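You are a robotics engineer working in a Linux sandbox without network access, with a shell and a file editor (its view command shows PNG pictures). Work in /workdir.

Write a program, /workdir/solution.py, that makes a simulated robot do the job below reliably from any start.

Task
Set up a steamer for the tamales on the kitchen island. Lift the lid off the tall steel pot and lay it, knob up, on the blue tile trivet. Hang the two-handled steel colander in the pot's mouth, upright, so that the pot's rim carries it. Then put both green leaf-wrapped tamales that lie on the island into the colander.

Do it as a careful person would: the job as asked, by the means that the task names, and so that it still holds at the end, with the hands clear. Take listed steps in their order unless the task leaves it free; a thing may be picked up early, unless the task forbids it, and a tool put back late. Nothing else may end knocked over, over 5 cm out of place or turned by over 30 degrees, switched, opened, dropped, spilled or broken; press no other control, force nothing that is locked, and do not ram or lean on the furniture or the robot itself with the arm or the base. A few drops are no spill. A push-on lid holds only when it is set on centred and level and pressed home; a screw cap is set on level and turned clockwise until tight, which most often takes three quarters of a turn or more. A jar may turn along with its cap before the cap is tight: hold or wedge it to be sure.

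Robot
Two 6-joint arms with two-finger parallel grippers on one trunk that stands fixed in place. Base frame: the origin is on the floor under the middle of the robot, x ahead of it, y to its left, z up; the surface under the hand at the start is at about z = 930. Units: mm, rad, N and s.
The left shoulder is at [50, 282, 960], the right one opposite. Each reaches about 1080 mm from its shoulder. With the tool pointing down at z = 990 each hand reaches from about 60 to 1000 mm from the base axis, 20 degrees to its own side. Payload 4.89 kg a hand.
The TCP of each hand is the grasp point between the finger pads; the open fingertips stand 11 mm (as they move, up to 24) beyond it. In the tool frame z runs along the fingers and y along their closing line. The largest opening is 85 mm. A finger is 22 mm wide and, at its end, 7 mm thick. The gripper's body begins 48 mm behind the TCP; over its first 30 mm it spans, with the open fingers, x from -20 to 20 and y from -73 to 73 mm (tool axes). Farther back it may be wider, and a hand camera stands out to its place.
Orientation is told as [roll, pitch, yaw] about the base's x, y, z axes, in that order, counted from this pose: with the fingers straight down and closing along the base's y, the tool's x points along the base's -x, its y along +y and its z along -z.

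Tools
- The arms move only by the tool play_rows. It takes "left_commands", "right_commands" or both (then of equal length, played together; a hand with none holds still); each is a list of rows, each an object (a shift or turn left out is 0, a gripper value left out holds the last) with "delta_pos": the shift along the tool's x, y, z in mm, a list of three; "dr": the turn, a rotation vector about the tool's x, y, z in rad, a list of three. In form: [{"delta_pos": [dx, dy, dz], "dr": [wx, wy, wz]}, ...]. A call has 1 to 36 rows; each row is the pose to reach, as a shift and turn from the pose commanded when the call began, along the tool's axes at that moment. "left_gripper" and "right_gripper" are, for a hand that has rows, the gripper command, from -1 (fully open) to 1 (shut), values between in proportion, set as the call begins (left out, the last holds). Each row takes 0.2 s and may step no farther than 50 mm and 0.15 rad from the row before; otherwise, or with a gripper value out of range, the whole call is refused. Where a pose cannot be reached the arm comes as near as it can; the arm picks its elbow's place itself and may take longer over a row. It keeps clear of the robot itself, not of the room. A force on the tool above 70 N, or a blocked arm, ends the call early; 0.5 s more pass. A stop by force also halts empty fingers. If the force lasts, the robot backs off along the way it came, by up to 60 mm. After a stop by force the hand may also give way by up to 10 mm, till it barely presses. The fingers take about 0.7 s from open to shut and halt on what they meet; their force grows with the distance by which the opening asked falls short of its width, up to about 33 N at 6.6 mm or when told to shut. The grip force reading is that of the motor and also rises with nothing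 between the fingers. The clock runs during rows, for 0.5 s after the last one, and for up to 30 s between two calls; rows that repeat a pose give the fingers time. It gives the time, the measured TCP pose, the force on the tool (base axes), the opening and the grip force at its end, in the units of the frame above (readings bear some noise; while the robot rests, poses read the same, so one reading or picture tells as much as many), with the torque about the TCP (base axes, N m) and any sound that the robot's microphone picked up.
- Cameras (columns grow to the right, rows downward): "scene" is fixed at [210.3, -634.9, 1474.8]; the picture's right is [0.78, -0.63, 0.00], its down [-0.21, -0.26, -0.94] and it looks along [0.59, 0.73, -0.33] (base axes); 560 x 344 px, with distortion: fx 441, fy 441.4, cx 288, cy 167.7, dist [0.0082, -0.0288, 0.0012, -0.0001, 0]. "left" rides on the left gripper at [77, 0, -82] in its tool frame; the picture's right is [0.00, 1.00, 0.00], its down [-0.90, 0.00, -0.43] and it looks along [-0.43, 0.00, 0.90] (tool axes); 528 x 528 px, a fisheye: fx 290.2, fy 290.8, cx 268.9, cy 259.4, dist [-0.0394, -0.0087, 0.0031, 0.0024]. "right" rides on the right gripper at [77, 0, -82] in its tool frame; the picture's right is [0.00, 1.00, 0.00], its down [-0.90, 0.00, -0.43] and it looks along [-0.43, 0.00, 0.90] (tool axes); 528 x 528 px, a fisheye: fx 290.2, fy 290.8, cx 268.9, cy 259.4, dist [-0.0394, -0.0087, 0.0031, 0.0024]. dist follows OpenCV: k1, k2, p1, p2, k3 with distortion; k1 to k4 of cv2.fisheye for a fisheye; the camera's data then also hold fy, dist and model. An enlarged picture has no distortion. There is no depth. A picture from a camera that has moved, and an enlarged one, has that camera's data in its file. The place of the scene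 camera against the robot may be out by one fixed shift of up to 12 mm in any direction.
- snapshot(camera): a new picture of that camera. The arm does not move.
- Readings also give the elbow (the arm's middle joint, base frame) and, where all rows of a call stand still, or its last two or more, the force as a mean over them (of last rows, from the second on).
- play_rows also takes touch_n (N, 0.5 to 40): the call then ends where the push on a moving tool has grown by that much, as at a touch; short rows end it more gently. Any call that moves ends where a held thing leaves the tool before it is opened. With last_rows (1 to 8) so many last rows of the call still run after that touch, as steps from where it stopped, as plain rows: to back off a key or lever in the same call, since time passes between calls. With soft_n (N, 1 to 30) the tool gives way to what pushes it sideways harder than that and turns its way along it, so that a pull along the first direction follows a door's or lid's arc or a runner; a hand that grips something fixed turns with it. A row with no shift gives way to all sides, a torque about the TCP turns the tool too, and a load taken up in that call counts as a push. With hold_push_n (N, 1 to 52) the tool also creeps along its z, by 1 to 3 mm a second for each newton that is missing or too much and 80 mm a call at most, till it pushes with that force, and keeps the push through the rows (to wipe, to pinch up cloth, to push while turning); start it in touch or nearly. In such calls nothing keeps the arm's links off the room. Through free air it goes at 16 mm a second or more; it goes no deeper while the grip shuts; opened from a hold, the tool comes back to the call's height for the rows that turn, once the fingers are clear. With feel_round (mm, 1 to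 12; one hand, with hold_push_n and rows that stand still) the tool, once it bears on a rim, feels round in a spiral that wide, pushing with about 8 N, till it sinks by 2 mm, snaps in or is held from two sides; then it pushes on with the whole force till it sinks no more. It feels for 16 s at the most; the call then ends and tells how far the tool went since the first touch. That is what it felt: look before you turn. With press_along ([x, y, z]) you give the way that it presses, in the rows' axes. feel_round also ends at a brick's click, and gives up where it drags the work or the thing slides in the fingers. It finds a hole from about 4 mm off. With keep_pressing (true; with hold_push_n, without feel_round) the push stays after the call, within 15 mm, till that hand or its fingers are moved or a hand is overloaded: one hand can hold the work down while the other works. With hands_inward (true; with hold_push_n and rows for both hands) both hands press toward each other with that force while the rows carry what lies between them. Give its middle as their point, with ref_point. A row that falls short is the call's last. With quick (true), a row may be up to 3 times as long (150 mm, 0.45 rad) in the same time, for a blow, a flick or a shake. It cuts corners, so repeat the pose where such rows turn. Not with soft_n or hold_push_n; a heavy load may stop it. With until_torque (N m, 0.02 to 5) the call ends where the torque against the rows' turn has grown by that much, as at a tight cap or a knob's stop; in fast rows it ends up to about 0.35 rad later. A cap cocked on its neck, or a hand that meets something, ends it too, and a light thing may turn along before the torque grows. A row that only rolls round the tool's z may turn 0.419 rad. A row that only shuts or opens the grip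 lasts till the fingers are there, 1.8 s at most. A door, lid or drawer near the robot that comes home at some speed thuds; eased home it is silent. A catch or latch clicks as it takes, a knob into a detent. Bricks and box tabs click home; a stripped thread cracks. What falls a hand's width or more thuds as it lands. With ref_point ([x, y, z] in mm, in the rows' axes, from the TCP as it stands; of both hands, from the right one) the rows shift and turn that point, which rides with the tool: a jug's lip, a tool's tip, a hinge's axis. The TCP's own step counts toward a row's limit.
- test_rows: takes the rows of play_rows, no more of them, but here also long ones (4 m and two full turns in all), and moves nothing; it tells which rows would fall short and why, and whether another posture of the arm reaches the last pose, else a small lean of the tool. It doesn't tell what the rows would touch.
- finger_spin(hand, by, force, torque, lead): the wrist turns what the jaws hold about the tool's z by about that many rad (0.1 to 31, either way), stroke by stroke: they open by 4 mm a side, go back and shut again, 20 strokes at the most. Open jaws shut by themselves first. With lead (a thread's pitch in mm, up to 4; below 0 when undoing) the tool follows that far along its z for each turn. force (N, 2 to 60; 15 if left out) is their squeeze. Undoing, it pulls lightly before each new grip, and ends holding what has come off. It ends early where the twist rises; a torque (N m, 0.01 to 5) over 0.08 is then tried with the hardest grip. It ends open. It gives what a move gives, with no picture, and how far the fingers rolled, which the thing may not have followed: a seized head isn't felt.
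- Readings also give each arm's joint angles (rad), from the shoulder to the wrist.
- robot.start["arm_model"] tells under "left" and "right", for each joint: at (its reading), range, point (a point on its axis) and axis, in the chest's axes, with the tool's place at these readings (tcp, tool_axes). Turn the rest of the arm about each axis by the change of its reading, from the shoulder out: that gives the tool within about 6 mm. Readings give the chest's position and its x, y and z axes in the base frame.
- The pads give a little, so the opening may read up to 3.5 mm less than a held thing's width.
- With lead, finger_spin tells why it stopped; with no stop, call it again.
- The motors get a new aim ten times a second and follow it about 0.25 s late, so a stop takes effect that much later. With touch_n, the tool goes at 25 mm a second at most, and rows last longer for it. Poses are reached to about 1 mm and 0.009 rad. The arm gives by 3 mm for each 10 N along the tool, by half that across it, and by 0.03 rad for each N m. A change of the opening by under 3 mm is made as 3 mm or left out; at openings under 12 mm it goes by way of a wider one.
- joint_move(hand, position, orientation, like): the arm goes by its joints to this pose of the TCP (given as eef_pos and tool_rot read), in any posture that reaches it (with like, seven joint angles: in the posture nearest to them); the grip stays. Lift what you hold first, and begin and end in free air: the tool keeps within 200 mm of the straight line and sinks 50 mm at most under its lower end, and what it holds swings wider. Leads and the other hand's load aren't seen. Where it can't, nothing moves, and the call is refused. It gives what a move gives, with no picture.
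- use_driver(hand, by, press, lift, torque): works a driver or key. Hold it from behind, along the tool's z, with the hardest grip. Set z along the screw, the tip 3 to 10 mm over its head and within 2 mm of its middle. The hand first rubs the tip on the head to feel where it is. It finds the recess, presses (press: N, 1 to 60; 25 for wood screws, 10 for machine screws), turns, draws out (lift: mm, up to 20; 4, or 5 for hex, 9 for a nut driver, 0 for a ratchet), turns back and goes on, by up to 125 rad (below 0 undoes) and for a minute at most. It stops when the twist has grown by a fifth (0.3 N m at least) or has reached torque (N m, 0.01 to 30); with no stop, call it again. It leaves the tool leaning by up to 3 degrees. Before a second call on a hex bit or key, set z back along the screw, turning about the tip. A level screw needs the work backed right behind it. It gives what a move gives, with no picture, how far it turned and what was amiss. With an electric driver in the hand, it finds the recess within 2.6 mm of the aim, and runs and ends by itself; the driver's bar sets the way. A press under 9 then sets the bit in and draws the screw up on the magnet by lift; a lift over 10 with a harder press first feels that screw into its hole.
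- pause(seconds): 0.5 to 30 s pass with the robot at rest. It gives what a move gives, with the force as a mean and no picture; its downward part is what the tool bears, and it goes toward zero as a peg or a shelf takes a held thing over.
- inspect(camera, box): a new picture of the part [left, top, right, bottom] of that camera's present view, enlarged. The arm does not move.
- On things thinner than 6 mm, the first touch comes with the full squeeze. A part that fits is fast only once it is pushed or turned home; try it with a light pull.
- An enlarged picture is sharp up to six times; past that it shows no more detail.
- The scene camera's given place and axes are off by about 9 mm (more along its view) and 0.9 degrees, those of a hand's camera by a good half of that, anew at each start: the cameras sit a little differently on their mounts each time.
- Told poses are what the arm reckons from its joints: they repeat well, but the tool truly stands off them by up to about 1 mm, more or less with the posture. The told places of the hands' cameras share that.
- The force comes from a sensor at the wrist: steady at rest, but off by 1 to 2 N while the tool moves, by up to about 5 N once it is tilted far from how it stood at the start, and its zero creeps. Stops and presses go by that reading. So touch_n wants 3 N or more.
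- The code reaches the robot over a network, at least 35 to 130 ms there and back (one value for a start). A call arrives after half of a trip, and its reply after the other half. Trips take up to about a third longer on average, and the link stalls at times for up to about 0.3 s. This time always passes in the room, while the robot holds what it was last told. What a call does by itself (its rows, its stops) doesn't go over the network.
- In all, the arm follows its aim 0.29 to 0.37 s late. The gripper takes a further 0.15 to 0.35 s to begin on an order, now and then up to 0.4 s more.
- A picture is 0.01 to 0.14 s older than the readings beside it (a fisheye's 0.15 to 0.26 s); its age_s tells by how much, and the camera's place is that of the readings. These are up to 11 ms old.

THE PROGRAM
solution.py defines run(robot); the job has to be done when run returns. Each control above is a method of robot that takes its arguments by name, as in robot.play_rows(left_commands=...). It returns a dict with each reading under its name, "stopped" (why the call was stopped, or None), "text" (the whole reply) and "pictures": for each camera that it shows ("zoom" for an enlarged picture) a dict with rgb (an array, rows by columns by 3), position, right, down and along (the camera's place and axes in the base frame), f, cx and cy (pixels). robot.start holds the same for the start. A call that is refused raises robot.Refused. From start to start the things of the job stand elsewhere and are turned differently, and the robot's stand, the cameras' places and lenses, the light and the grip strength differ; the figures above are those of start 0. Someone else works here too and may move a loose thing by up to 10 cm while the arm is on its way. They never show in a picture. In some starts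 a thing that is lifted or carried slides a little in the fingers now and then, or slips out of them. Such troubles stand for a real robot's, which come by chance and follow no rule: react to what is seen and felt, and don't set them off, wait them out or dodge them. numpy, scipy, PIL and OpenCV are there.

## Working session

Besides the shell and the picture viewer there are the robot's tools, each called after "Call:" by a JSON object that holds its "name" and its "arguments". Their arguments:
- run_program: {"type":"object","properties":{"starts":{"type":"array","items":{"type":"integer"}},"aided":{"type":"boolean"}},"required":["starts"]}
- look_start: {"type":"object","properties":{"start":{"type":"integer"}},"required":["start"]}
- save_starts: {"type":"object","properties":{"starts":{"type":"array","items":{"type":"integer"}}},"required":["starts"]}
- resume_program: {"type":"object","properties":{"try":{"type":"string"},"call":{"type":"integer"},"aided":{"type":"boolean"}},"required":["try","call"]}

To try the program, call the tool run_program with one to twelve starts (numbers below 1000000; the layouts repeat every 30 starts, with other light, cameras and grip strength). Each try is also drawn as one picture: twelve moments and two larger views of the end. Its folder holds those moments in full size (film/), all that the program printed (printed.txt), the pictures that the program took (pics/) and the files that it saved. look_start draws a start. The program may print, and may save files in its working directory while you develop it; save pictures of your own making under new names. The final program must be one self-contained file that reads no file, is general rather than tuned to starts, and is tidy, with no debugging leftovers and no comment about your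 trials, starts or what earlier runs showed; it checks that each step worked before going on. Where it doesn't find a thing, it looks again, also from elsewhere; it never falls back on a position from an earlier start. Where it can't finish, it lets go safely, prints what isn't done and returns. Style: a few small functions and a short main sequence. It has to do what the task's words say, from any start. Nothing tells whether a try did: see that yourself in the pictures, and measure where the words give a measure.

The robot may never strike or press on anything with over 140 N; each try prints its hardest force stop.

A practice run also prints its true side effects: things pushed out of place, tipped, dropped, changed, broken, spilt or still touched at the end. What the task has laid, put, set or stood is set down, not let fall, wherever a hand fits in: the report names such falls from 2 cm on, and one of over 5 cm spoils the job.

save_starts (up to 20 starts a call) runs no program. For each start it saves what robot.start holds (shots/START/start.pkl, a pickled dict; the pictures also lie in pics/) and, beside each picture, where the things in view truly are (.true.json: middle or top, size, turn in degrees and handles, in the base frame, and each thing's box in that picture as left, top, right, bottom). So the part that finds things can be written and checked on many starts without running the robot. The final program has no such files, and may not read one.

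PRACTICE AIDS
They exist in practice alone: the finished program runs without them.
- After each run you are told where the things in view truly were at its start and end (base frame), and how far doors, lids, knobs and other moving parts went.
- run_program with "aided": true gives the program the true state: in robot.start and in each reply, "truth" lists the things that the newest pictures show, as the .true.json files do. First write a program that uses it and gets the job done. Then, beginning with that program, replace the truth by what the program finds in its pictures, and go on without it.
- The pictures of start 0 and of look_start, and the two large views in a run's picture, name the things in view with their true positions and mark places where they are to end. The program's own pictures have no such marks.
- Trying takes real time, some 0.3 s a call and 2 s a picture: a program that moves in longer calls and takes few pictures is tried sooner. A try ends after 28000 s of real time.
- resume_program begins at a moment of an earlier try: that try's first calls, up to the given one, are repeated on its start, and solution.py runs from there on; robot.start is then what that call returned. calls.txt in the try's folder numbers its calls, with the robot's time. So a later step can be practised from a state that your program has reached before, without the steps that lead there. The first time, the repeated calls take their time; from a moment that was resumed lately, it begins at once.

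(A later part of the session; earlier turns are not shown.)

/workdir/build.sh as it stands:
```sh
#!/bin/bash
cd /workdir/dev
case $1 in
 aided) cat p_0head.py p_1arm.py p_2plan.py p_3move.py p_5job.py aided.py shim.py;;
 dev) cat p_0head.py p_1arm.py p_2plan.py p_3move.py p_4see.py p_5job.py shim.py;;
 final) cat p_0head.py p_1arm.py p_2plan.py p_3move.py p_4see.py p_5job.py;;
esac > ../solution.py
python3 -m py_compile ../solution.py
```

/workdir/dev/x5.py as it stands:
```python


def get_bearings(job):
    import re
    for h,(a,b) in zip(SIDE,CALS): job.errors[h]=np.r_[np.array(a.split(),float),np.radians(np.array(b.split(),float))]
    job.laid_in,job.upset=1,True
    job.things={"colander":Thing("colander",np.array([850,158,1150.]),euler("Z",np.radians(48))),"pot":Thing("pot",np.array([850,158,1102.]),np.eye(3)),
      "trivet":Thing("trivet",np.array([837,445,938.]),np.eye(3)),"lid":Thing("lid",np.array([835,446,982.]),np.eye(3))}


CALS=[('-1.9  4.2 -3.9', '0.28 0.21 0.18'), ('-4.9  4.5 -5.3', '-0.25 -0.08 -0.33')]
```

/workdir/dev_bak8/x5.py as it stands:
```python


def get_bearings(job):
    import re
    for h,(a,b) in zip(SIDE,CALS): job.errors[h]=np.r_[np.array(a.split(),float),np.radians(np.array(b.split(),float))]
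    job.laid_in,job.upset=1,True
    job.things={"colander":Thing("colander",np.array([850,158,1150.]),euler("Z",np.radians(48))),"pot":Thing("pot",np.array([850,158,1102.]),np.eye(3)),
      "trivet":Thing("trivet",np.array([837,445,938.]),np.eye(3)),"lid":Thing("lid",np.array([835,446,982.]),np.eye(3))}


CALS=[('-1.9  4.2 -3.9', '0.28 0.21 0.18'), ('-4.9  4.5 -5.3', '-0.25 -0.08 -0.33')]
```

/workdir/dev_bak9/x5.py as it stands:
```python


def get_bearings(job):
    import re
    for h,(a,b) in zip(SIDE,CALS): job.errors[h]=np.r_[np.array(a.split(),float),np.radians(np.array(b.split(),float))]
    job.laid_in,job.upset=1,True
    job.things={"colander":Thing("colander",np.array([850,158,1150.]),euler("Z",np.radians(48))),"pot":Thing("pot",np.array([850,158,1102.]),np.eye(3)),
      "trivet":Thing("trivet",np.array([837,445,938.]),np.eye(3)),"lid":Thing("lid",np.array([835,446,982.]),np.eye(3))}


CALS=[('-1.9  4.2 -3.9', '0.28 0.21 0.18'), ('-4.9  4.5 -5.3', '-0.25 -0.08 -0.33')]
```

View /workdir/runs/084_start238/film.png

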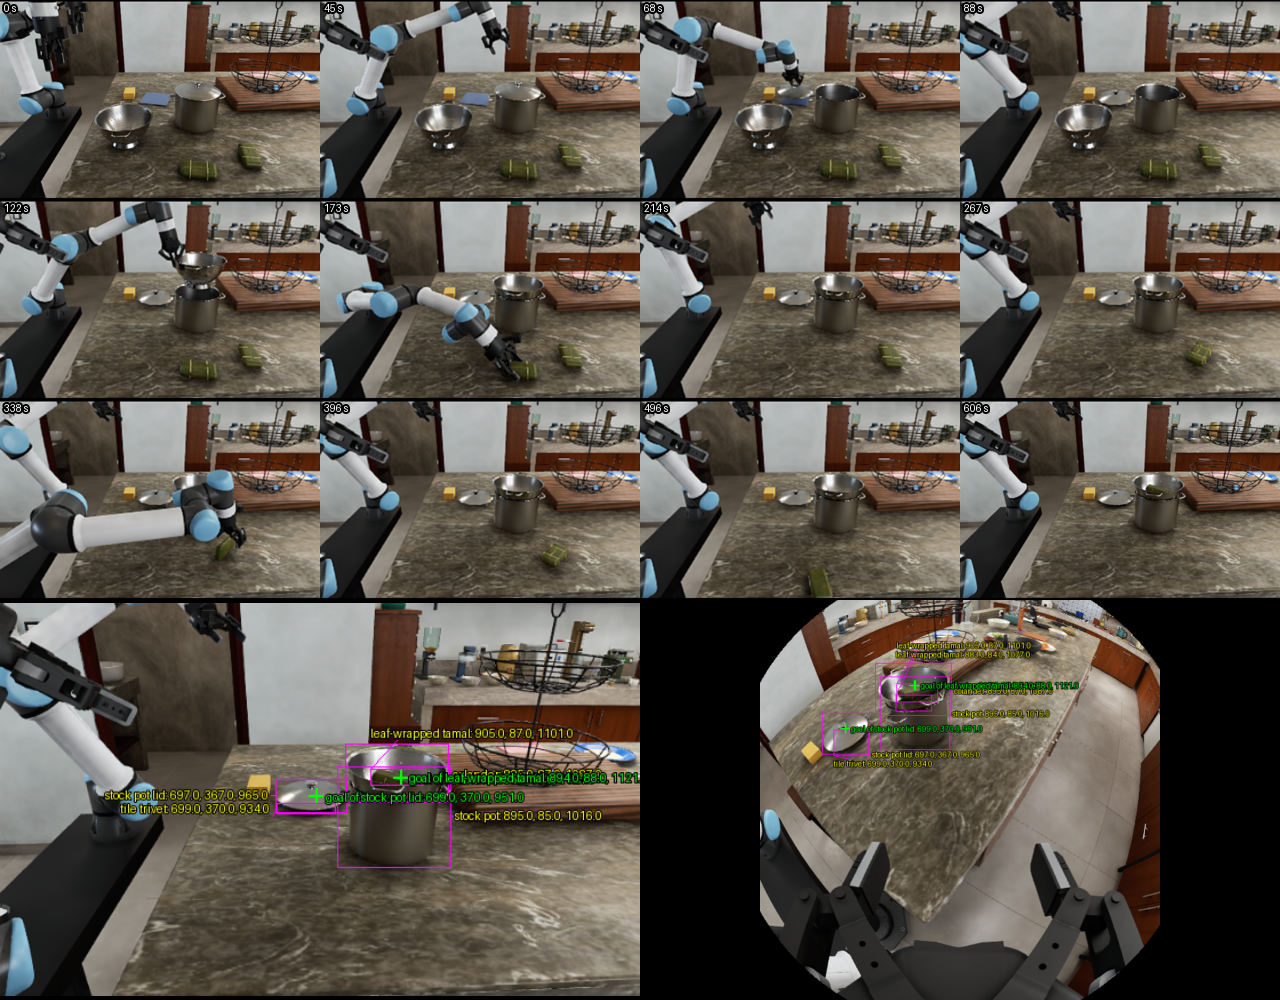

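```bash
cd /workdir; cut -c1-110 runs/068_start103/trace.txt | sed -n 16,34p; sed -n 126,136p runs/068_start103/calls.txt | tr '\n' ';'; ./build.sh dev && sed 's/job.laid_in,job.upset=1,True/job.laid_in=1/' dev/x5.py >> solution.py
```

```text
    [64] stop stopped in row 24 (left hand): the force on the tool changed by as much as was asked; the 
  [72] SURVEY True in=0 colander[853, 159, 1150] t0 e[3, 1, 0] 0.49 | lid[837, 440, 982] t7 e[2, -4, -4] 0.42 
  [72] PLAN tamal left 11.1 [ 851.  159. 1083.]
  [76] CLOSE tamal[554, -155, 944] t0 e[2, 0, 0]
  [79] CLOSE tamal[554, -155, 944] t0 e[2, 0, 0]
  [82] CLOSE tamal[554, -156, 944] t0 e[2, -1, 0]
  [92] LOAD tamal[852, 159, 1189] t0 e[2, 0, 1] -> colander[852, 158, 1150] t0 e[2, 0, 0]
    [94] stop stopped in row 23 (left hand): the force on the tool changed by as much as was asked; the 
  [99] INSIDE True
  [105] SURVEY True in=1 colander[853, 159, 1150] t0 e[3, 1, 0] 0.43 | lid[837, 439, 982] t8 e[2, -5, -4] 0.42
  [105] PLAN tamal left 11.4 [ 851.  158. 1109.]
  [109] CLOSE tamal[742, -188, 944] t0 e[2, 0, 0]
  [112] CLOSE tamal[742, -188, 944] t0 e[2, 0, 0]
  [115] CLOSE tamal[742, -188, 944] t0 e[2, 0, 0]
    [121] stop stopped in row 10 (left hand): the held thing left the tool; the commanded pose is now the
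The left arm did not get there: stopped in row 10 (left hand): the held thing left the tool; the commanded pos
  [127] INSIDE False
  [133] SURVEY True in=1 colander[853, 159, 1150] t0 e[3, 1, 0] 0.44 | lid[837, 439, 982] t7 e[2, -4, -4] 0.42
  [133] PLAN tamal left 10.9 [ 851.  159. 1109.]
126 244.1 s pause;127 244.1 s snapshot;128 252.4 s play_rows;129 254.9 s play_rows;130 255.9 s pause;131 256.0 s snapshot;132 257.1 s pause;133 257.2 s snapshot;134 268.1 s play_rows;135 270.9 s play_rows;136 272.0 s pause;
```

Call:
{"name": "resume_program", "arguments": {"try": "068_start103", "call": 129, "aided": true}}

```text
start 103: the program ran to its end; ended at 374 s after 56 calls; force stops 0; side effects: none; picture: runs/085_start103/film.png
truly, at the start (base frame, mm): stock pot lid middle [850.0, 158.0, 1123.0], turned 178.0 degrees; tile trivet middle [837.0, 445.0, 934.0], turned 133.0 degrees; colander middle [513.0, 209.0, 992.0], turned 90.0 degrees; stock pot middle [850.0, 158.0, 1016.0], turned 178.0 degrees; leaf-wrapped tamal middle [552.0, -155.0, 944.0], turned 2.0 degrees; leaf-wrapped tamal middle [740.0, -188.0, 944.0], turned 12.0 degrees
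truly, at the end (base frame, mm): stock pot lid middle [835.0, 446.0, 965.0], turned -143.0 degrees; tile trivet middle [837.0, 445.0, 934.0], turned 133.0 degrees; colander middle [850.0, 158.0, 1087.0], turned 48.0 degrees; stock pot middle [850.0, 158.0, 1016.0], turned 178.0 degrees; leaf-wrapped tamal middle [850.0, 158.0, 1079.0], turned 7.0 degrees; leaf-wrapped tamal middle [850.0, 161.0, 1107.0], turned 20.0 degrees
The tamal stands on its edge.
```

```bash
cd /workdir && ./build.sh final && cp solution.py final_086.py && wc -l solution.py && awk 'length>120' solution.py | wc -l; grep -n "upset\|surest(\|truth\|open(\|pickle\|SPY" solution.py; diff final_078.py solution.py; ls runs | tail -4; (python3 -m pyflakes solution.py 2>/dev/null || true)
```

```text
1124 solution.py
0
25c25
< LID_OVER_POT, COLANDER_OVER_POT, ON_EDGE = 42.0, 48.0, TABLE + 35
---
> LID_OVER_POT, COLANDER_OVER_POT, ON_EDGE = 42.0, 48.0, TABLE + 60
399c399
<         yield tamal.at + np.linspace(-85, 30, 8)[:, None] * across + 10 * UP, after, 0.0
---
>         yield tamal.at + np.linspace(-85, 30, 8)[:, None] * across - 15 * UP, after, 0.0
705a706
>          "tamal on edge": ("green", patch(64, 14), 0.7),
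766,771d766
< def surest(sights, things):
<     """The surest first, and only one for each place; in doubt the lower one."""
<     things = sorted(things, key=lambda thing: 0.002 * thing.at[2] - evidence(sights, thing))
<     return [thing for k, thing in enumerate(things) if all(gap(thing.at, surer.at) > 65 for surer in things[:k])]
< 
< 
790c785,787
<     return surest(sights, [thing for thing in found if is_seen(sights, thing, near is not None)])
---
>     found = [thing for thing in found if is_seen(sights, thing, near is not None)]
>     found.sort(key=lambda thing: -evidence(sights, thing))
>     return [thing for k, thing in enumerate(found) if all(gap(thing.at, surer.at) > 65 for surer in found[:k])]
803c800
<         self.laid_in, self.rehung, self.upset = 0, 0, False
---
>         self.laid_in, self.rehung = 0, 0
874,875c871
<     heights = [standing("tamal"), ON_EDGE] if job.upset else [standing("tamal")]
<     tamales = surest(sights, [tamal for z in heights for tamal in find(sights, "tamal", z)])[:2]
---
>     tamales = find(sights, "tamal", standing("tamal"))[:2]
915c911
< def look_closely(job, arm, name, expected, slack):
---
> def look_closely(job, arm, name, expected, slack, maybe_on_edge=False):
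918a915,916
>     if maybe_on_edge:
>         found += find(sights, "tamal on edge", ON_EDGE, expected.at)
922c920,923
<     seen = job.things[name] = max(found, key=lambda thing: evidence(sights, thing) - 0.002 * gap(thing.at, expected.at))
---
>     seen = max(found, key=lambda thing: evidence(sights, thing) - 0.002 * np.linalg.norm(thing.at - expected.at))
>     job.things[name] = seen._replace(kind=kind)
>     if seen.kind != kind:
>         raise Stuck("The tamal stands on its edge")
939c940
<     seen = look_closely(job, arm, name, plan.thing, 30)
---
>     seen = look_closely(job, arm, name, plan.thing, 30, maybe_on_edge=kind == "tamal")
1065,1067d1065
<     if thing.kind == "tamal" and thing.at[2] == ON_EDGE:
<         job.upset = False
<         return push(job, step.name, tipping)
1069c1067
<     step, plan = (plan.score < 0 and stopover(job, step, plan.score)) or (step, plan)
---
>     step, plan = (plan.score < -4 and stopover(job, step, plan.score)) or (step, plan)
1082d1079
<         job.upset |= thing.kind == "tamal"
1084c1081,1084
<     if step.target == "colander" and sees_tamal_inside(job, arm):
---
>     if job.things[step.name].at[2] == ON_EDGE:
>         job.park(arm)
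>         push(job, step.name, tipping)
>     elif step.target == "colander" and sees_tamal_inside(job, arm):
082_start237
083_start237
084_start238
085_start103
```

Call:
{"name": "run_program", "arguments": {"starts": [420,421,422,423,424,425,426,427,428,429,430,431]}}

```text
start 420: the program ran to its end; ended at 312 s after 161 calls; force stops 0; side effects: none; picture: runs/086_start420/film.png
truly, at the start (base frame, mm): stock pot lid middle [935.0, 117.0, 1123.0], turned 151.0 degrees; tile trivet middle [959.0, 465.0, 934.0], turned -104.0 degrees; colander middle [567.0, 242.0, 992.0], turned -93.0 degrees; stock pot middle [935.0, 117.0, 1016.0], turned 151.0 degrees; leaf-wrapped tamal middle [688.0, -66.0, 944.0], turned -102.0 degrees; leaf-wrapped tamal middle [963.0, -205.0, 944.0], turned 55.0 degrees; block of cheese middle [530.0, 516.0, 950.0]
truly, at the end (base frame, mm): stock pot lid middle [959.0, 463.0, 965.0], turned 147.0 degrees; tile trivet middle [959.0, 465.0, 934.0], turned -104.0 degrees; colander middle [935.0, 118.0, 1087.0], turned -146.0 degrees; stock pot middle [936.0, 119.0, 1016.0], turned 150.0 degrees; leaf-wrapped tamal middle [932.0, 118.0, 1105.0], turned 158.0 degrees

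start 421: the program ran to its end; ended at 270 s after 146 calls; force stops 0; side effects: none; picture: runs/086_start421/film.png
truly, at the start (base frame, mm): stock pot lid middle [909.0, 67.0, 1123.0], turned -100.0 degrees; tile trivet middle [803.0, 373.0, 934.0], turned 147.0 degrees; colander middle [551.0, 80.0, 992.0], turned 84.0 degrees; stock pot middle [909.0, 67.0, 1016.0], turned -100.0 degrees; leaf-wrapped tamal middle [768.0, -266.0, 944.0], turned 102.0 degrees; leaf-wrapped tamal middle [1014.0, -179.0, 944.0], turned -174.0 degrees
truly, at the end (base frame, mm): stock pot lid middle [799.0, 373.0, 965.0], turned -37.0 degrees; tile trivet middle [803.0, 373.0, 934.0], turned 147.0 degrees; colander middle [911.0, 67.0, 1087.0], turned 113.0 degrees; stock pot middle [909.0, 67.0, 1016.0], turned -99.0 degrees; leaf-wrapped tamal middle [900.0, 72.0, 1076.0], turned 157.0 degrees; leaf-wrapped tamal middle [920.0, 66.0, 1100.0], turned -146.0 degrees
The colander is not where it was.

start 422: the program ran to its end; ended at 250 s after 146 calls; force stops 0; side effects: none; picture: runs/086_start422/film.png
truly, at the start (base frame, mm): stock pot lid middle [878.0, -12.0, 1123.0], turned 108.0 degrees; tile trivet middle [806.0, 311.0, 934.0], turned 115.0 degrees; colander middle [516.0, 24.0, 992.0], turned 13.0 degrees; stock pot middle [878.0, -12.0, 1016.0], turned 108.0 degrees; leaf-wrapped tamal middle [546.0, -298.0, 944.0], turned 100.0 degrees; leaf-wrapped tamal middle [788.0, -363.0, 944.0], turned -5.0 degrees; block of cheese middle [530.0, 294.0, 950.0]
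truly, at the end (base frame, mm): stock pot lid middle [806.0, 311.0, 965.0], turned 90.0 degrees; tile trivet middle [806.0, 311.0, 934.0], turned 115.0 degrees; colander middle [875.0, -11.0, 1087.0], turned 65.0 degrees; stock pot middle [878.0, -12.0, 1016.0], turned 108.0 degrees; leaf-wrapped tamal middle [873.0, -10.0, 1107.0], turned 143.0 degrees; leaf-wrapped tamal middle [875.0, -14.0, 1079.0], turned 36.0 degrees
The tamal is not where it was.

start 423: the program ran to its end; ended at 345 s after 193 calls; force stops 0; side effects: none; picture: runs/086_start423/film.png
truly, at the start (base frame, mm): stock pot lid middle [889.0, 80.0, 1123.0], turned 86.0 degrees; tile trivet middle [889.0, 361.0, 934.0], turned -23.0 degrees; colander middle [487.0, 78.0, 992.0], turned -70.0 degrees; stock pot middle [889.0, 80.0, 1016.0], turned 86.0 degrees; leaf-wrapped tamal middle [473.0, -198.0, 944.0], turned -166.0 degrees; leaf-wrapped tamal middle [808.0, -157.0, 944.0], turned -87.0 degrees
truly, at the end (base frame, mm): stock pot lid middle [888.0, 360.0, 965.0], turned 83.0 degrees; tile trivet middle [889.0, 361.0, 934.0], turned -23.0 degrees; colander middle [889.0, 79.0, 1087.0], turned -107.0 degrees; stock pot middle [889.0, 80.0, 1016.0], turned 86.0 degrees; leaf-wrapped tamal middle [887.0, 80.0, 1078.0], turned -37.0 degrees; leaf-wrapped tamal middle [890.0, 78.0, 1106.0], turned -22.0 degrees
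The tamal is not in the left hand.

start 424: the program ran to its end; ended at 318 s after 166 calls; force stops 0; side effects: none; picture: runs/086_start424/film.png
truly, at the start (base frame, mm): stock pot lid middle [916.0, 86.0, 1123.0], turned 172.0 degrees; tile trivet middle [937.0, 350.0, 934.0], turned -111.0 degrees; colander middle [573.0, 45.0, 992.0], turned 176.0 degrees; stock pot middle [916.0, 86.0, 1016.0], turned 172.0 degrees; leaf-wrapped tamal middle [493.0, -282.0, 944.0], turned 56.0 degrees; leaf-wrapped tamal middle [936.0, -262.0, 944.0], turned 1.0 degrees; block of cheese middle [530.0, 273.0, 950.0]
truly, at the end (base frame, mm): stock pot lid middle [938.0, 348.0, 965.0], turned -147.0 degrees; tile trivet middle [937.0, 350.0, 934.0], turned -111.0 degrees; colander middle [916.0, 86.0, 1087.0], turned 133.0 degrees; stock pot middle [916.0, 86.0, 1016.0], turned 172.0 degrees; leaf-wrapped tamal middle [920.0, 83.0, 1079.0], turned 145.0 degrees; leaf-wrapped tamal middle [919.0, 86.0, 1107.0], turned -19.0 degrees

start 425: the program ran to its end; ended at 264 s after 136 calls; force stops 0; side effects: none; picture: runs/086_start425/film.png
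truly, at the start (base frame, mm): stock pot lid middle [778.0, 0.0, 1123.0], turned -1.0 degrees; tile trivet middle [837.0, 351.0, 934.0], turned -122.0 degrees; colander middle [480.0, 20.0, 992.0], turned 90.0 degrees; stock pot middle [778.0, 0.0, 1016.0], turned -1.0 degrees; leaf-wrapped tamal middle [485.0, -302.0, 944.0], turned -72.0 degrees; leaf-wrapped tamal middle [710.0, -251.0, 944.0], turned -17.0 degrees; block of cheese middle [450.0, 320.0, 950.0]
truly, at the end (base frame, mm): stock pot lid middle [834.0, 348.0, 965.0], turned 43.0 degrees; tile trivet middle [837.0, 351.0, 934.0], turned -122.0 degrees; colander middle [779.0, 0.0, 1087.0], turned 115.0 degrees; stock pot middle [778.0, 0.0, 1016.0], turned -1.0 degrees; leaf-wrapped tamal middle [780.0, -1.0, 1079.0], turned -35.0 degrees; leaf-wrapped tamal middle [781.0, -1.0, 1107.0], turned 12.0 degrees

start 426: the program ran to its end; ended at 249 s after 132 calls; force stops 0; side effects: none; picture: runs/086_start426/film.png
truly, at the start (base frame, mm): stock pot lid middle [963.0, -39.0, 1123.0], turned 91.0 degrees; tile trivet middle [992.0, 328.0, 934.0], turned 91.0 degrees; colander middle [710.0, 92.0, 992.0], turned -92.0 degrees; stock pot middle [963.0, -39.0, 1016.0], turned 91.0 degrees; leaf-wrapped tamal middle [786.0, -207.0, 944.0], turned 91.0 degrees; leaf-wrapped tamal middle [1006.0, -262.0, 944.0], turned -135.0 degrees
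truly, at the end (base frame, mm): stock pot lid middle [987.0, 326.0, 965.0], turned 85.0 degrees; tile trivet middle [992.0, 328.0, 934.0], turned 91.0 degrees; colander middle [963.0, -37.0, 1087.0], turned -69.0 degrees; stock pot middle [962.0, -40.0, 1016.0], turned 91.0 degrees; leaf-wrapped tamal middle [956.0, -44.0, 1078.0], turned 24.0 degrees; leaf-wrapped tamal middle [975.0, -30.0, 1103.0], turned -142.0 degrees

start 427: the program ran to its end; ended at 245 s after 134 calls; force stops 0; side effects: none; picture: runs/086_start427/film.png
truly, at the start (base frame, mm): stock pot lid middle [799.0, 100.0, 1123.0], turned 90.0 degrees; tile trivet middle [918.0, 402.0, 934.0], turned -162.0 degrees; colander middle [501.0, 153.0, 992.0], turned 95.0 degrees; stock pot middle [799.0, 100.0, 1016.0], turned 90.0 degrees; leaf-wrapped tamal middle [437.0, -180.0, 944.0], turned 68.0 degrees; leaf-wrapped tamal middle [995.0, 18.0, 944.0], turned 45.0 degrees; block of cheese middle [499.0, 420.0, 950.0]
truly, at the end (base frame, mm): stock pot lid middle [915.0, 400.0, 965.0], turned 129.0 degrees; tile trivet middle [918.0, 402.0, 934.0], turned -162.0 degrees; colander middle [798.0, 100.0, 1087.0], turned 59.0 degrees; stock pot middle [799.0, 100.0, 1016.0], turned 90.0 degrees; leaf-wrapped tamal middle [798.0, 98.0, 1079.0], turned 133.0 degrees; leaf-wrapped tamal middle [798.0, 99.0, 1107.0], turned 37.0 degrees

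start 428: the program ran to its end; ended at 239 s after 134 calls; force stops 0; side effects: none; picture: runs/086_start428/film.png
truly, at the start (base frame, mm): stock pot lid middle [885.0, -6.0, 1123.0], turned 10.0 degrees; tile trivet middle [699.0, 318.0, 934.0], turned 4.0 degrees; colander middle [488.0, -37.0, 992.0], turned -88.0 degrees; stock pot middle [885.0, -6.0, 1016.0], turned 10.0 degrees; leaf-wrapped tamal middle [748.0, -312.0, 944.0], turned -96.0 degrees; leaf-wrapped tamal middle [1038.0, -225.0, 944.0], turned 154.0 degrees; block of cheese middle [530.0, 286.0, 950.0]
truly, at the end (base frame, mm): stock pot lid middle [697.0, 318.0, 965.0], turned 52.0 degrees; tile trivet middle [699.0, 318.0, 934.0], turned 4.0 degrees; colander middle [886.0, -6.0, 1087.0], turned -44.0 degrees; stock pot middle [885.0, -6.0, 1016.0], turned 10.0 degrees; leaf-wrapped tamal middle [886.0, -6.0, 1080.0], turned -143.0 degrees; leaf-wrapped tamal middle [883.0, -8.0, 1108.0], turned 166.0 degrees

start 429: the program ran to its end; ended at 262 s after 136 calls; force stops 0; side effects: none; picture: runs/086_start429/film.png
truly, at the start (base frame, mm): stock pot lid middle [940.0, 73.0, 1123.0], turned 164.0 degrees; tile trivet middle [769.0, 438.0, 934.0], turned -19.0 degrees; colander middle [536.0, 93.0, 992.0], turned 89.0 degrees; stock pot middle [940.0, 73.0, 1016.0], turned 164.0 degrees; leaf-wrapped tamal middle [692.0, -199.0, 944.0], turned -27.0 degrees; leaf-wrapped tamal middle [870.0, -197.0, 944.0], turned -57.0 degrees
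truly, at the end (base frame, mm): stock pot lid middle [767.0, 435.0, 965.0], turned -123.0 degrees; tile trivet middle [769.0, 438.0, 934.0], turned -19.0 degrees; colander middle [941.0, 73.0, 1087.0], turned 50.0 degrees; stock pot middle [941.0, 74.0, 1016.0], turned 164.0 degrees; leaf-wrapped tamal middle [931.0, 75.0, 1078.0], turned 9.0 degrees; leaf-wrapped tamal middle [941.0, 71.0, 1105.0], turned -23.0 degrees

start 430: the program ran to its end; ended at 303 s after 148 calls; force stops 0; side effects: none; picture: runs/086_start430/film.png
truly, at the start (base frame, mm): stock pot lid middle [921.0, 72.0, 1123.0], turned -94.0 degrees; tile trivet middle [810.0, 383.0, 934.0], turned -78.0 degrees; colander middle [518.0, -39.0, 992.0], turned 86.0 degrees; stock pot middle [921.0, 72.0, 1016.0], turned -94.0 degrees; leaf-wrapped tamal middle [525.0, -313.0, 944.0], turned 161.0 degrees; leaf-wrapped tamal middle [1022.0, -283.0, 944.0], turned 0.0 degrees; block of cheese middle [530.0, 243.0, 950.0]
truly, at the end (base frame, mm): stock pot lid middle [806.0, 384.0, 965.0], turned -120.0 degrees; tile trivet middle [810.0, 383.0, 934.0], turned -78.0 degrees; colander middle [924.0, 71.0, 1087.0], turned 136.0 degrees; stock pot middle [921.0, 72.0, 1016.0], turned -94.0 degrees; leaf-wrapped tamal middle [921.0, 72.0, 1079.0], turned -173.0 degrees; leaf-wrapped tamal middle [920.0, 73.0, 1107.0], turned 8.0 degrees
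The colander is not where it was.

start 431: the program ran to its end; ended at 240 s after 134 calls; force stops 0; side effects: none; picture: runs/086_start431/film.png
truly, at the start (base frame, mm): stock pot lid middle [824.0, -79.0, 1123.0], turned 179.0 degrees; tile trivet middle [644.0, 314.0, 934.0], turned -176.0 degrees; colander middle [504.0, -94.0, 992.0], turned -3.0 degrees; stock pot middle [824.0, -79.0, 1016.0], turned 179.0 degrees; leaf-wrapped tamal middle [431.0, -336.0, 944.0], turned -171.0 degrees; leaf-wrapped tamal middle [828.0, -355.0, 944.0], turned -126.0 degrees; block of cheese middle [433.0, 220.0, 950.0]
truly, at the end (base frame, mm): stock pot lid middle [646.0, 316.0, 965.0], turned -131.0 degrees; tile trivet middle [644.0, 314.0, 934.0], turned -176.0 degrees; colander middle [821.0, -83.0, 1088.0], turned 31.0 degrees; stock pot middle [824.0, -79.0, 1016.0], turned 179.0 degrees; leaf-wrapped tamal middle [828.0, -78.0, 1078.0], turned -145.0 degrees; leaf-wrapped tamal middle [827.0, -80.0, 1106.0], turned -145.0 degrees
```

```bash
cd /workdir; cat dev/ends.py; python3 dev/ends.py 086
```

```text
import sys,glob,cv2,numpy as np
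ims=[]
for d in sorted(glob.glob('runs/'+sys.argv[1]+'_start*')):
    P=sorted(glob.glob(d+'/pics/*.png')); im=cv2.imread(P[-3]); im=cv2.resize(im,(330,330),interpolation=cv2.INTER_AREA)
    cv2.putText(im,d.split('start')[1],(5,20),0,0.7,(0,255,255),2); ims.append(im)
while len(ims)%4: ims.append(np.zeros_like(ims[0]))
cv2.imwrite('pics/ends.png',np.vstack([np.hstack(ims[k:k+4]) for k in range(0,len(ims),4)]))
```

View /workdir/pics/ends.png

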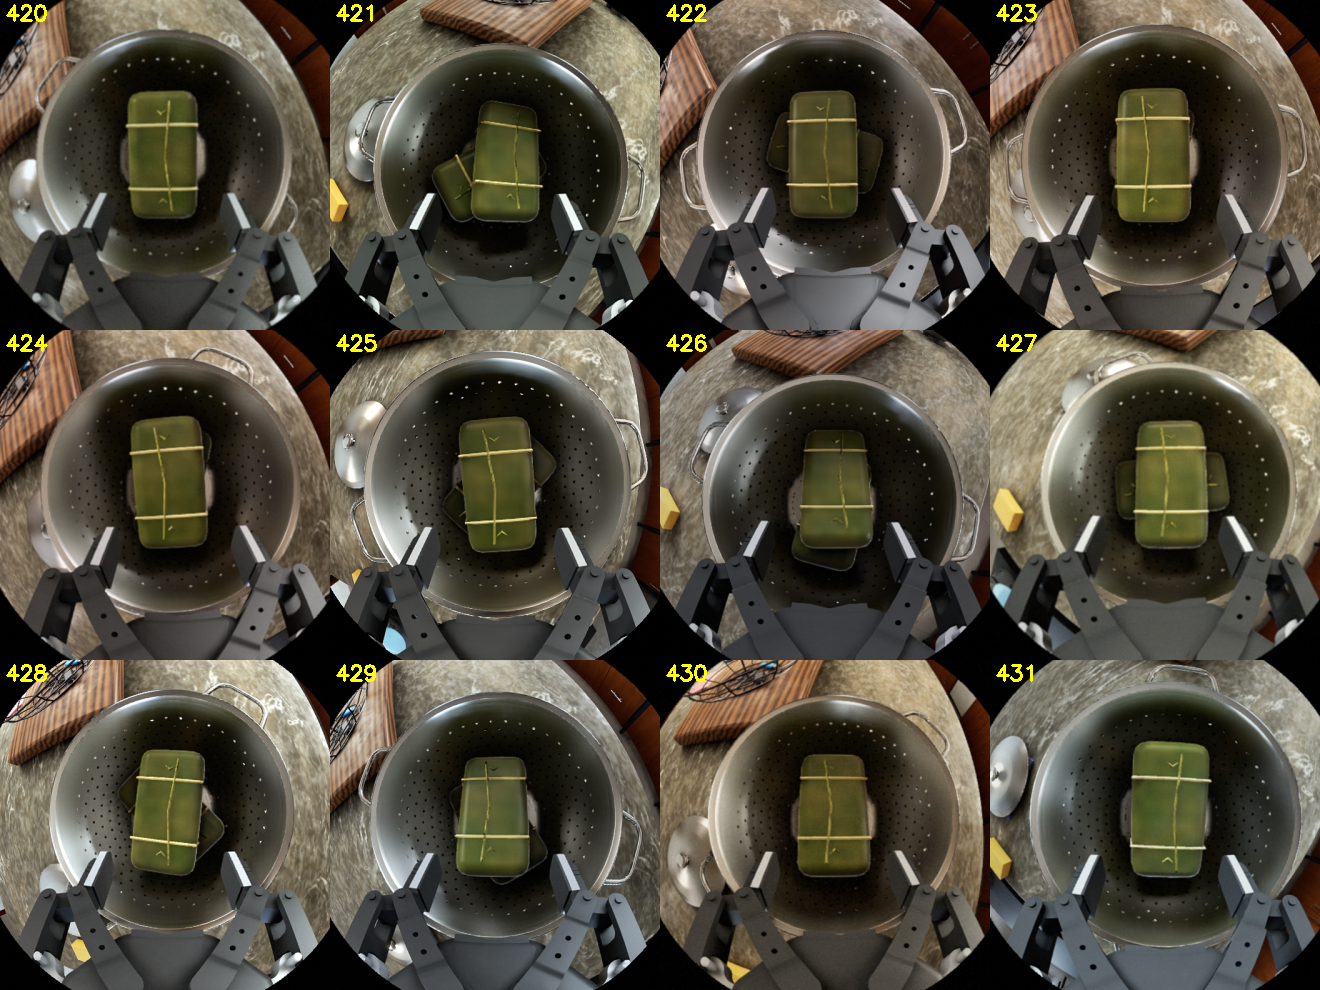

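Call:
{"name": "run_program", "arguments": {"starts": [432,433,434,435,436,437,438,439]}}

```text
start 432: the program ran to its end; ended at 379 s after 179 calls; force stops 0; side effects: none; picture: runs/087_start432/film.png
truly, at the start (base frame, mm): stock pot lid middle [1005.0, 82.0, 1123.0], turned -178.0 degrees; tile trivet middle [850.0, 365.0, 934.0], turned 90.0 degrees; colander middle [552.0, 83.0, 992.0], turned 110.0 degrees; stock pot middle [1005.0, 82.0, 1016.0], turned -178.0 degrees; leaf-wrapped tamal middle [619.0, -166.0, 944.0], turned 168.0 degrees; leaf-wrapped tamal middle [856.0, -204.0, 944.0], turned 145.0 degrees
truly, at the end (base frame, mm): stock pot lid middle [848.0, 365.0, 965.0], turned 151.0 degrees; tile trivet middle [850.0, 365.0, 934.0], turned 90.0 degrees; colander middle [1004.0, 83.0, 1087.0], turned 67.0 degrees; stock pot middle [1005.0, 82.0, 1016.0], turned -178.0 degrees; leaf-wrapped tamal middle [1008.0, 79.0, 1079.0], turned 172.0 degrees; leaf-wrapped tamal middle [1003.0, 84.0, 1106.0], turned 157.0 degrees
The tamal is not where it was.

start 433: the program ran to its end; ended at 262 s after 136 calls; force stops 0; side effects: none; picture: runs/087_start433/film.png
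truly, at the start (base frame, mm): stock pot lid middle [850.0, 158.0, 1123.0], turned 178.0 degrees; tile trivet middle [837.0, 445.0, 934.0], turned 133.0 degrees; colander middle [513.0, 209.0, 992.0], turned 90.0 degrees; stock pot middle [850.0, 158.0, 1016.0], turned 178.0 degrees; leaf-wrapped tamal middle [552.0, -155.0, 944.0], turned 2.0 degrees; leaf-wrapped tamal middle [740.0, -188.0, 944.0], turned 12.0 degrees
truly, at the end (base frame, mm): stock pot lid middle [835.0, 443.0, 965.0], turned 180.0 degrees; tile trivet middle [837.0, 445.0, 934.0], turned 133.0 degrees; colander middle [849.0, 159.0, 1087.0], turned 49.0 degrees; stock pot middle [849.0, 158.0, 1016.0], turned 178.0 degrees; leaf-wrapped tamal middle [851.0, 158.0, 1079.0], turned 2.0 degrees; leaf-wrapped tamal middle [852.0, 158.0, 1107.0], turned 26.0 degrees

start 434: the program ran to its end; ended at 260 s after 143 calls; force stops 0; side effects: none; picture: runs/087_start434/film.png
truly, at the start (base frame, mm): stock pot lid middle [906.0, 41.0, 1123.0], turned 175.0 degrees; tile trivet middle [827.0, 385.0, 934.0], turned 51.0 degrees; colander middle [511.0, 20.0, 992.0], turned 90.0 degrees; stock pot middle [906.0, 41.0, 1016.0], turned 175.0 degrees; leaf-wrapped tamal middle [646.0, -232.0, 944.0], turned 139.0 degrees; leaf-wrapped tamal middle [1018.0, -167.0, 944.0], turned -57.0 degrees; block of cheese middle [481.0, 320.0, 950.0]
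truly, at the end (base frame, mm): stock pot lid middle [826.0, 384.0, 965.0], turned 160.0 degrees; tile trivet middle [827.0, 385.0, 934.0], turned 51.0 degrees; colander middle [906.0, 40.0, 1087.0], turned 46.0 degrees; stock pot middle [906.0, 41.0, 1016.0], turned 175.0 degrees; leaf-wrapped tamal middle [906.0, 41.0, 1080.0], turned 142.0 degrees; leaf-wrapped tamal middle [904.0, 41.0, 1108.0], turned 8.0 degrees

start 435: the program ran to its end; ended at 305 s after 146 calls; force stops 0; side effects: none; picture: runs/087_start435/film.png
truly, at the start (base frame, mm): stock pot lid middle [965.0, 15.0, 1123.0], turned -8.0 degrees; tile trivet middle [677.0, 239.0, 934.0], turned 83.0 degrees; colander middle [490.0, -27.0, 992.0], turned -92.0 degrees; stock pot middle [965.0, 15.0, 1016.0], turned -8.0 degrees; leaf-wrapped tamal middle [430.0, -347.0, 944.0], turned 3.0 degrees; leaf-wrapped tamal middle [992.0, -348.0, 944.0], turned -125.0 degrees
truly, at the end (base frame, mm): stock pot lid middle [677.0, 238.0, 965.0], turned 46.0 degrees; tile trivet middle [677.0, 239.0, 934.0], turned 83.0 degrees; colander middle [964.0, 15.0, 1087.0], turned -34.0 degrees; stock pot middle [965.0, 15.0, 1016.0], turned -8.0 degrees; leaf-wrapped tamal middle [976.0, 12.0, 1076.0], turned -11.0 degrees; leaf-wrapped tamal middle [962.0, 19.0, 1101.0], turned -141.0 degrees
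The colander is not where it was.

start 436: the program ran to its end; ended at 315 s after 178 calls; force stops 0; side effects: none; picture: runs/087_start436/film.png
truly, at the start (base frame, mm): stock pot lid middle [871.0, 66.0, 1123.0], turned 80.0 degrees; tile trivet middle [800.0, 387.0, 934.0], turned 90.0 degrees; colander middle [499.0, 80.0, 992.0], turned 100.0 degrees; stock pot middle [871.0, 66.0, 1016.0], turned 80.0 degrees; leaf-wrapped tamal middle [504.0, -175.0, 944.0], turned -82.0 degrees; leaf-wrapped tamal middle [942.0, -223.0, 944.0], turned 25.0 degrees
truly, at the end (base frame, mm): stock pot lid middle [797.0, 387.0, 965.0], turned 134.0 degrees; tile trivet middle [800.0, 387.0, 934.0], turned 90.0 degrees; colander middle [872.0, 69.0, 1087.0], turned 66.0 degrees; stock pot middle [871.0, 67.0, 1016.0], turned 80.0 degrees; leaf-wrapped tamal middle [877.0, 71.0, 1079.0], turned -41.0 degrees; leaf-wrapped tamal middle [870.0, 66.0, 1106.0], turned 37.0 degrees
The tamal is not where it was.
The right arm did not get there: stopped in row 12 (right hand): the held thing left the tool; the commanded pose is now the measured one.

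start 437: the program ran to its end; ended at 262 s after 136 calls; force stops 0; side effects: none; picture: runs/087_start437/film.png
truly, at the start (base frame, mm): stock pot lid middle [957.0, 163.0, 1123.0], turned -166.0 degrees; tile trivet middle [845.0, 418.0, 934.0], turned 100.0 degrees; colander middle [501.0, 172.0, 992.0], turned 117.0 degrees; stock pot middle [957.0, 163.0, 1016.0], turned -166.0 degrees; leaf-wrapped tamal middle [553.0, -169.0, 944.0], turned -8.0 degrees; leaf-wrapped tamal middle [682.0, -273.0, 944.0], turned -81.0 degrees
truly, at the end (base frame, mm): stock pot lid middle [844.0, 417.0, 965.0], turned -111.0 degrees; tile trivet middle [845.0, 418.0, 934.0], turned 100.0 degrees; colander middle [958.0, 164.0, 1087.0], turned 75.0 degrees; stock pot middle [957.0, 163.0, 1016.0], turned -166.0 degrees; leaf-wrapped tamal middle [957.0, 163.0, 1079.0], turned 6.0 degrees; leaf-wrapped tamal middle [957.0, 164.0, 1107.0], turned -23.0 degrees

start 438: the program ran to its end; ended at 387 s after 192 calls; force stops 0; side effects: none; picture: runs/087_start438/film.png
truly, at the start (base frame, mm): stock pot lid middle [934.0, 32.0, 1123.0], turned -91.0 degrees; tile trivet middle [953.0, 369.0, 934.0], turned -116.0 degrees; colander middle [586.0, 48.0, 992.0], turned 145.0 degrees; stock pot middle [934.0, 32.0, 1016.0], turned -91.0 degrees; leaf-wrapped tamal middle [706.0, -235.0, 944.0], turned 173.0 degrees; leaf-wrapped tamal middle [913.0, -312.0, 944.0], turned 95.0 degrees
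truly, at the end (base frame, mm): stock pot lid middle [951.0, 369.0, 965.0], turned -93.0 degrees; tile trivet middle [953.0, 369.0, 934.0], turned -116.0 degrees; colander middle [935.0, 31.0, 1087.0], turned 106.0 degrees; stock pot middle [934.0, 32.0, 1016.0], turned -90.0 degrees; leaf-wrapped tamal middle [931.0, 32.0, 1107.0], turned 173.0 degrees; leaf-wrapped tamal middle [936.0, 28.0, 1079.0], turned 142.0 degrees
The left arm did not get there: stopped in row 12 (left hand): the held thing left the tool; the commanded pose is now the measured one.

start 439: the program ran to its end; ended at 310 s after 166 calls; force stops 0; side effects: none; picture: runs/087_start439/film.png
truly, at the start (base frame, mm): stock pot lid middle [958.0, 82.0, 1123.0], turned -83.0 degrees; tile trivet middle [914.0, 368.0, 934.0], turned -169.0 degrees; colander middle [550.0, 35.0, 992.0], turned -99.0 degrees; stock pot middle [958.0, 82.0, 1016.0], turned -83.0 degrees; leaf-wrapped tamal middle [777.0, -178.0, 944.0], turned 176.0 degrees; leaf-wrapped tamal middle [960.0, -362.0, 944.0], turned -143.0 degrees
truly, at the end (base frame, mm): stock pot lid middle [911.0, 366.0, 965.0], turned -101.0 degrees; tile trivet middle [914.0, 368.0, 934.0], turned -169.0 degrees; colander middle [959.0, 83.0, 1087.0], turned -125.0 degrees; stock pot middle [958.0, 82.0, 1016.0], turned -83.0 degrees; leaf-wrapped tamal middle [954.0, 81.0, 1078.0], turned -173.0 degrees; leaf-wrapped tamal middle [959.0, 82.0, 1106.0], turned -22.0 degrees
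```

```bash
cd /workdir; python3 - <<'EOF'
import glob,cv2,numpy as np
P=sorted(glob.glob('runs/086_start420/pics/*.png'))[-12:]
ims=[]
for p in P:
    im=cv2.resize(cv2.imread(p),(330,330),interpolation=cv2.INTER_AREA); cv2.putText(im,p.split('/')[-1],(5,20),0,0.6,(0,255,255),2); ims.append(im)
cv2.imwrite('pics/e420.png',np.vstack([np.hstack(ims[k:k+4]) for k in range(0,12,4)]))
EOF
```

```text
(no output)
```

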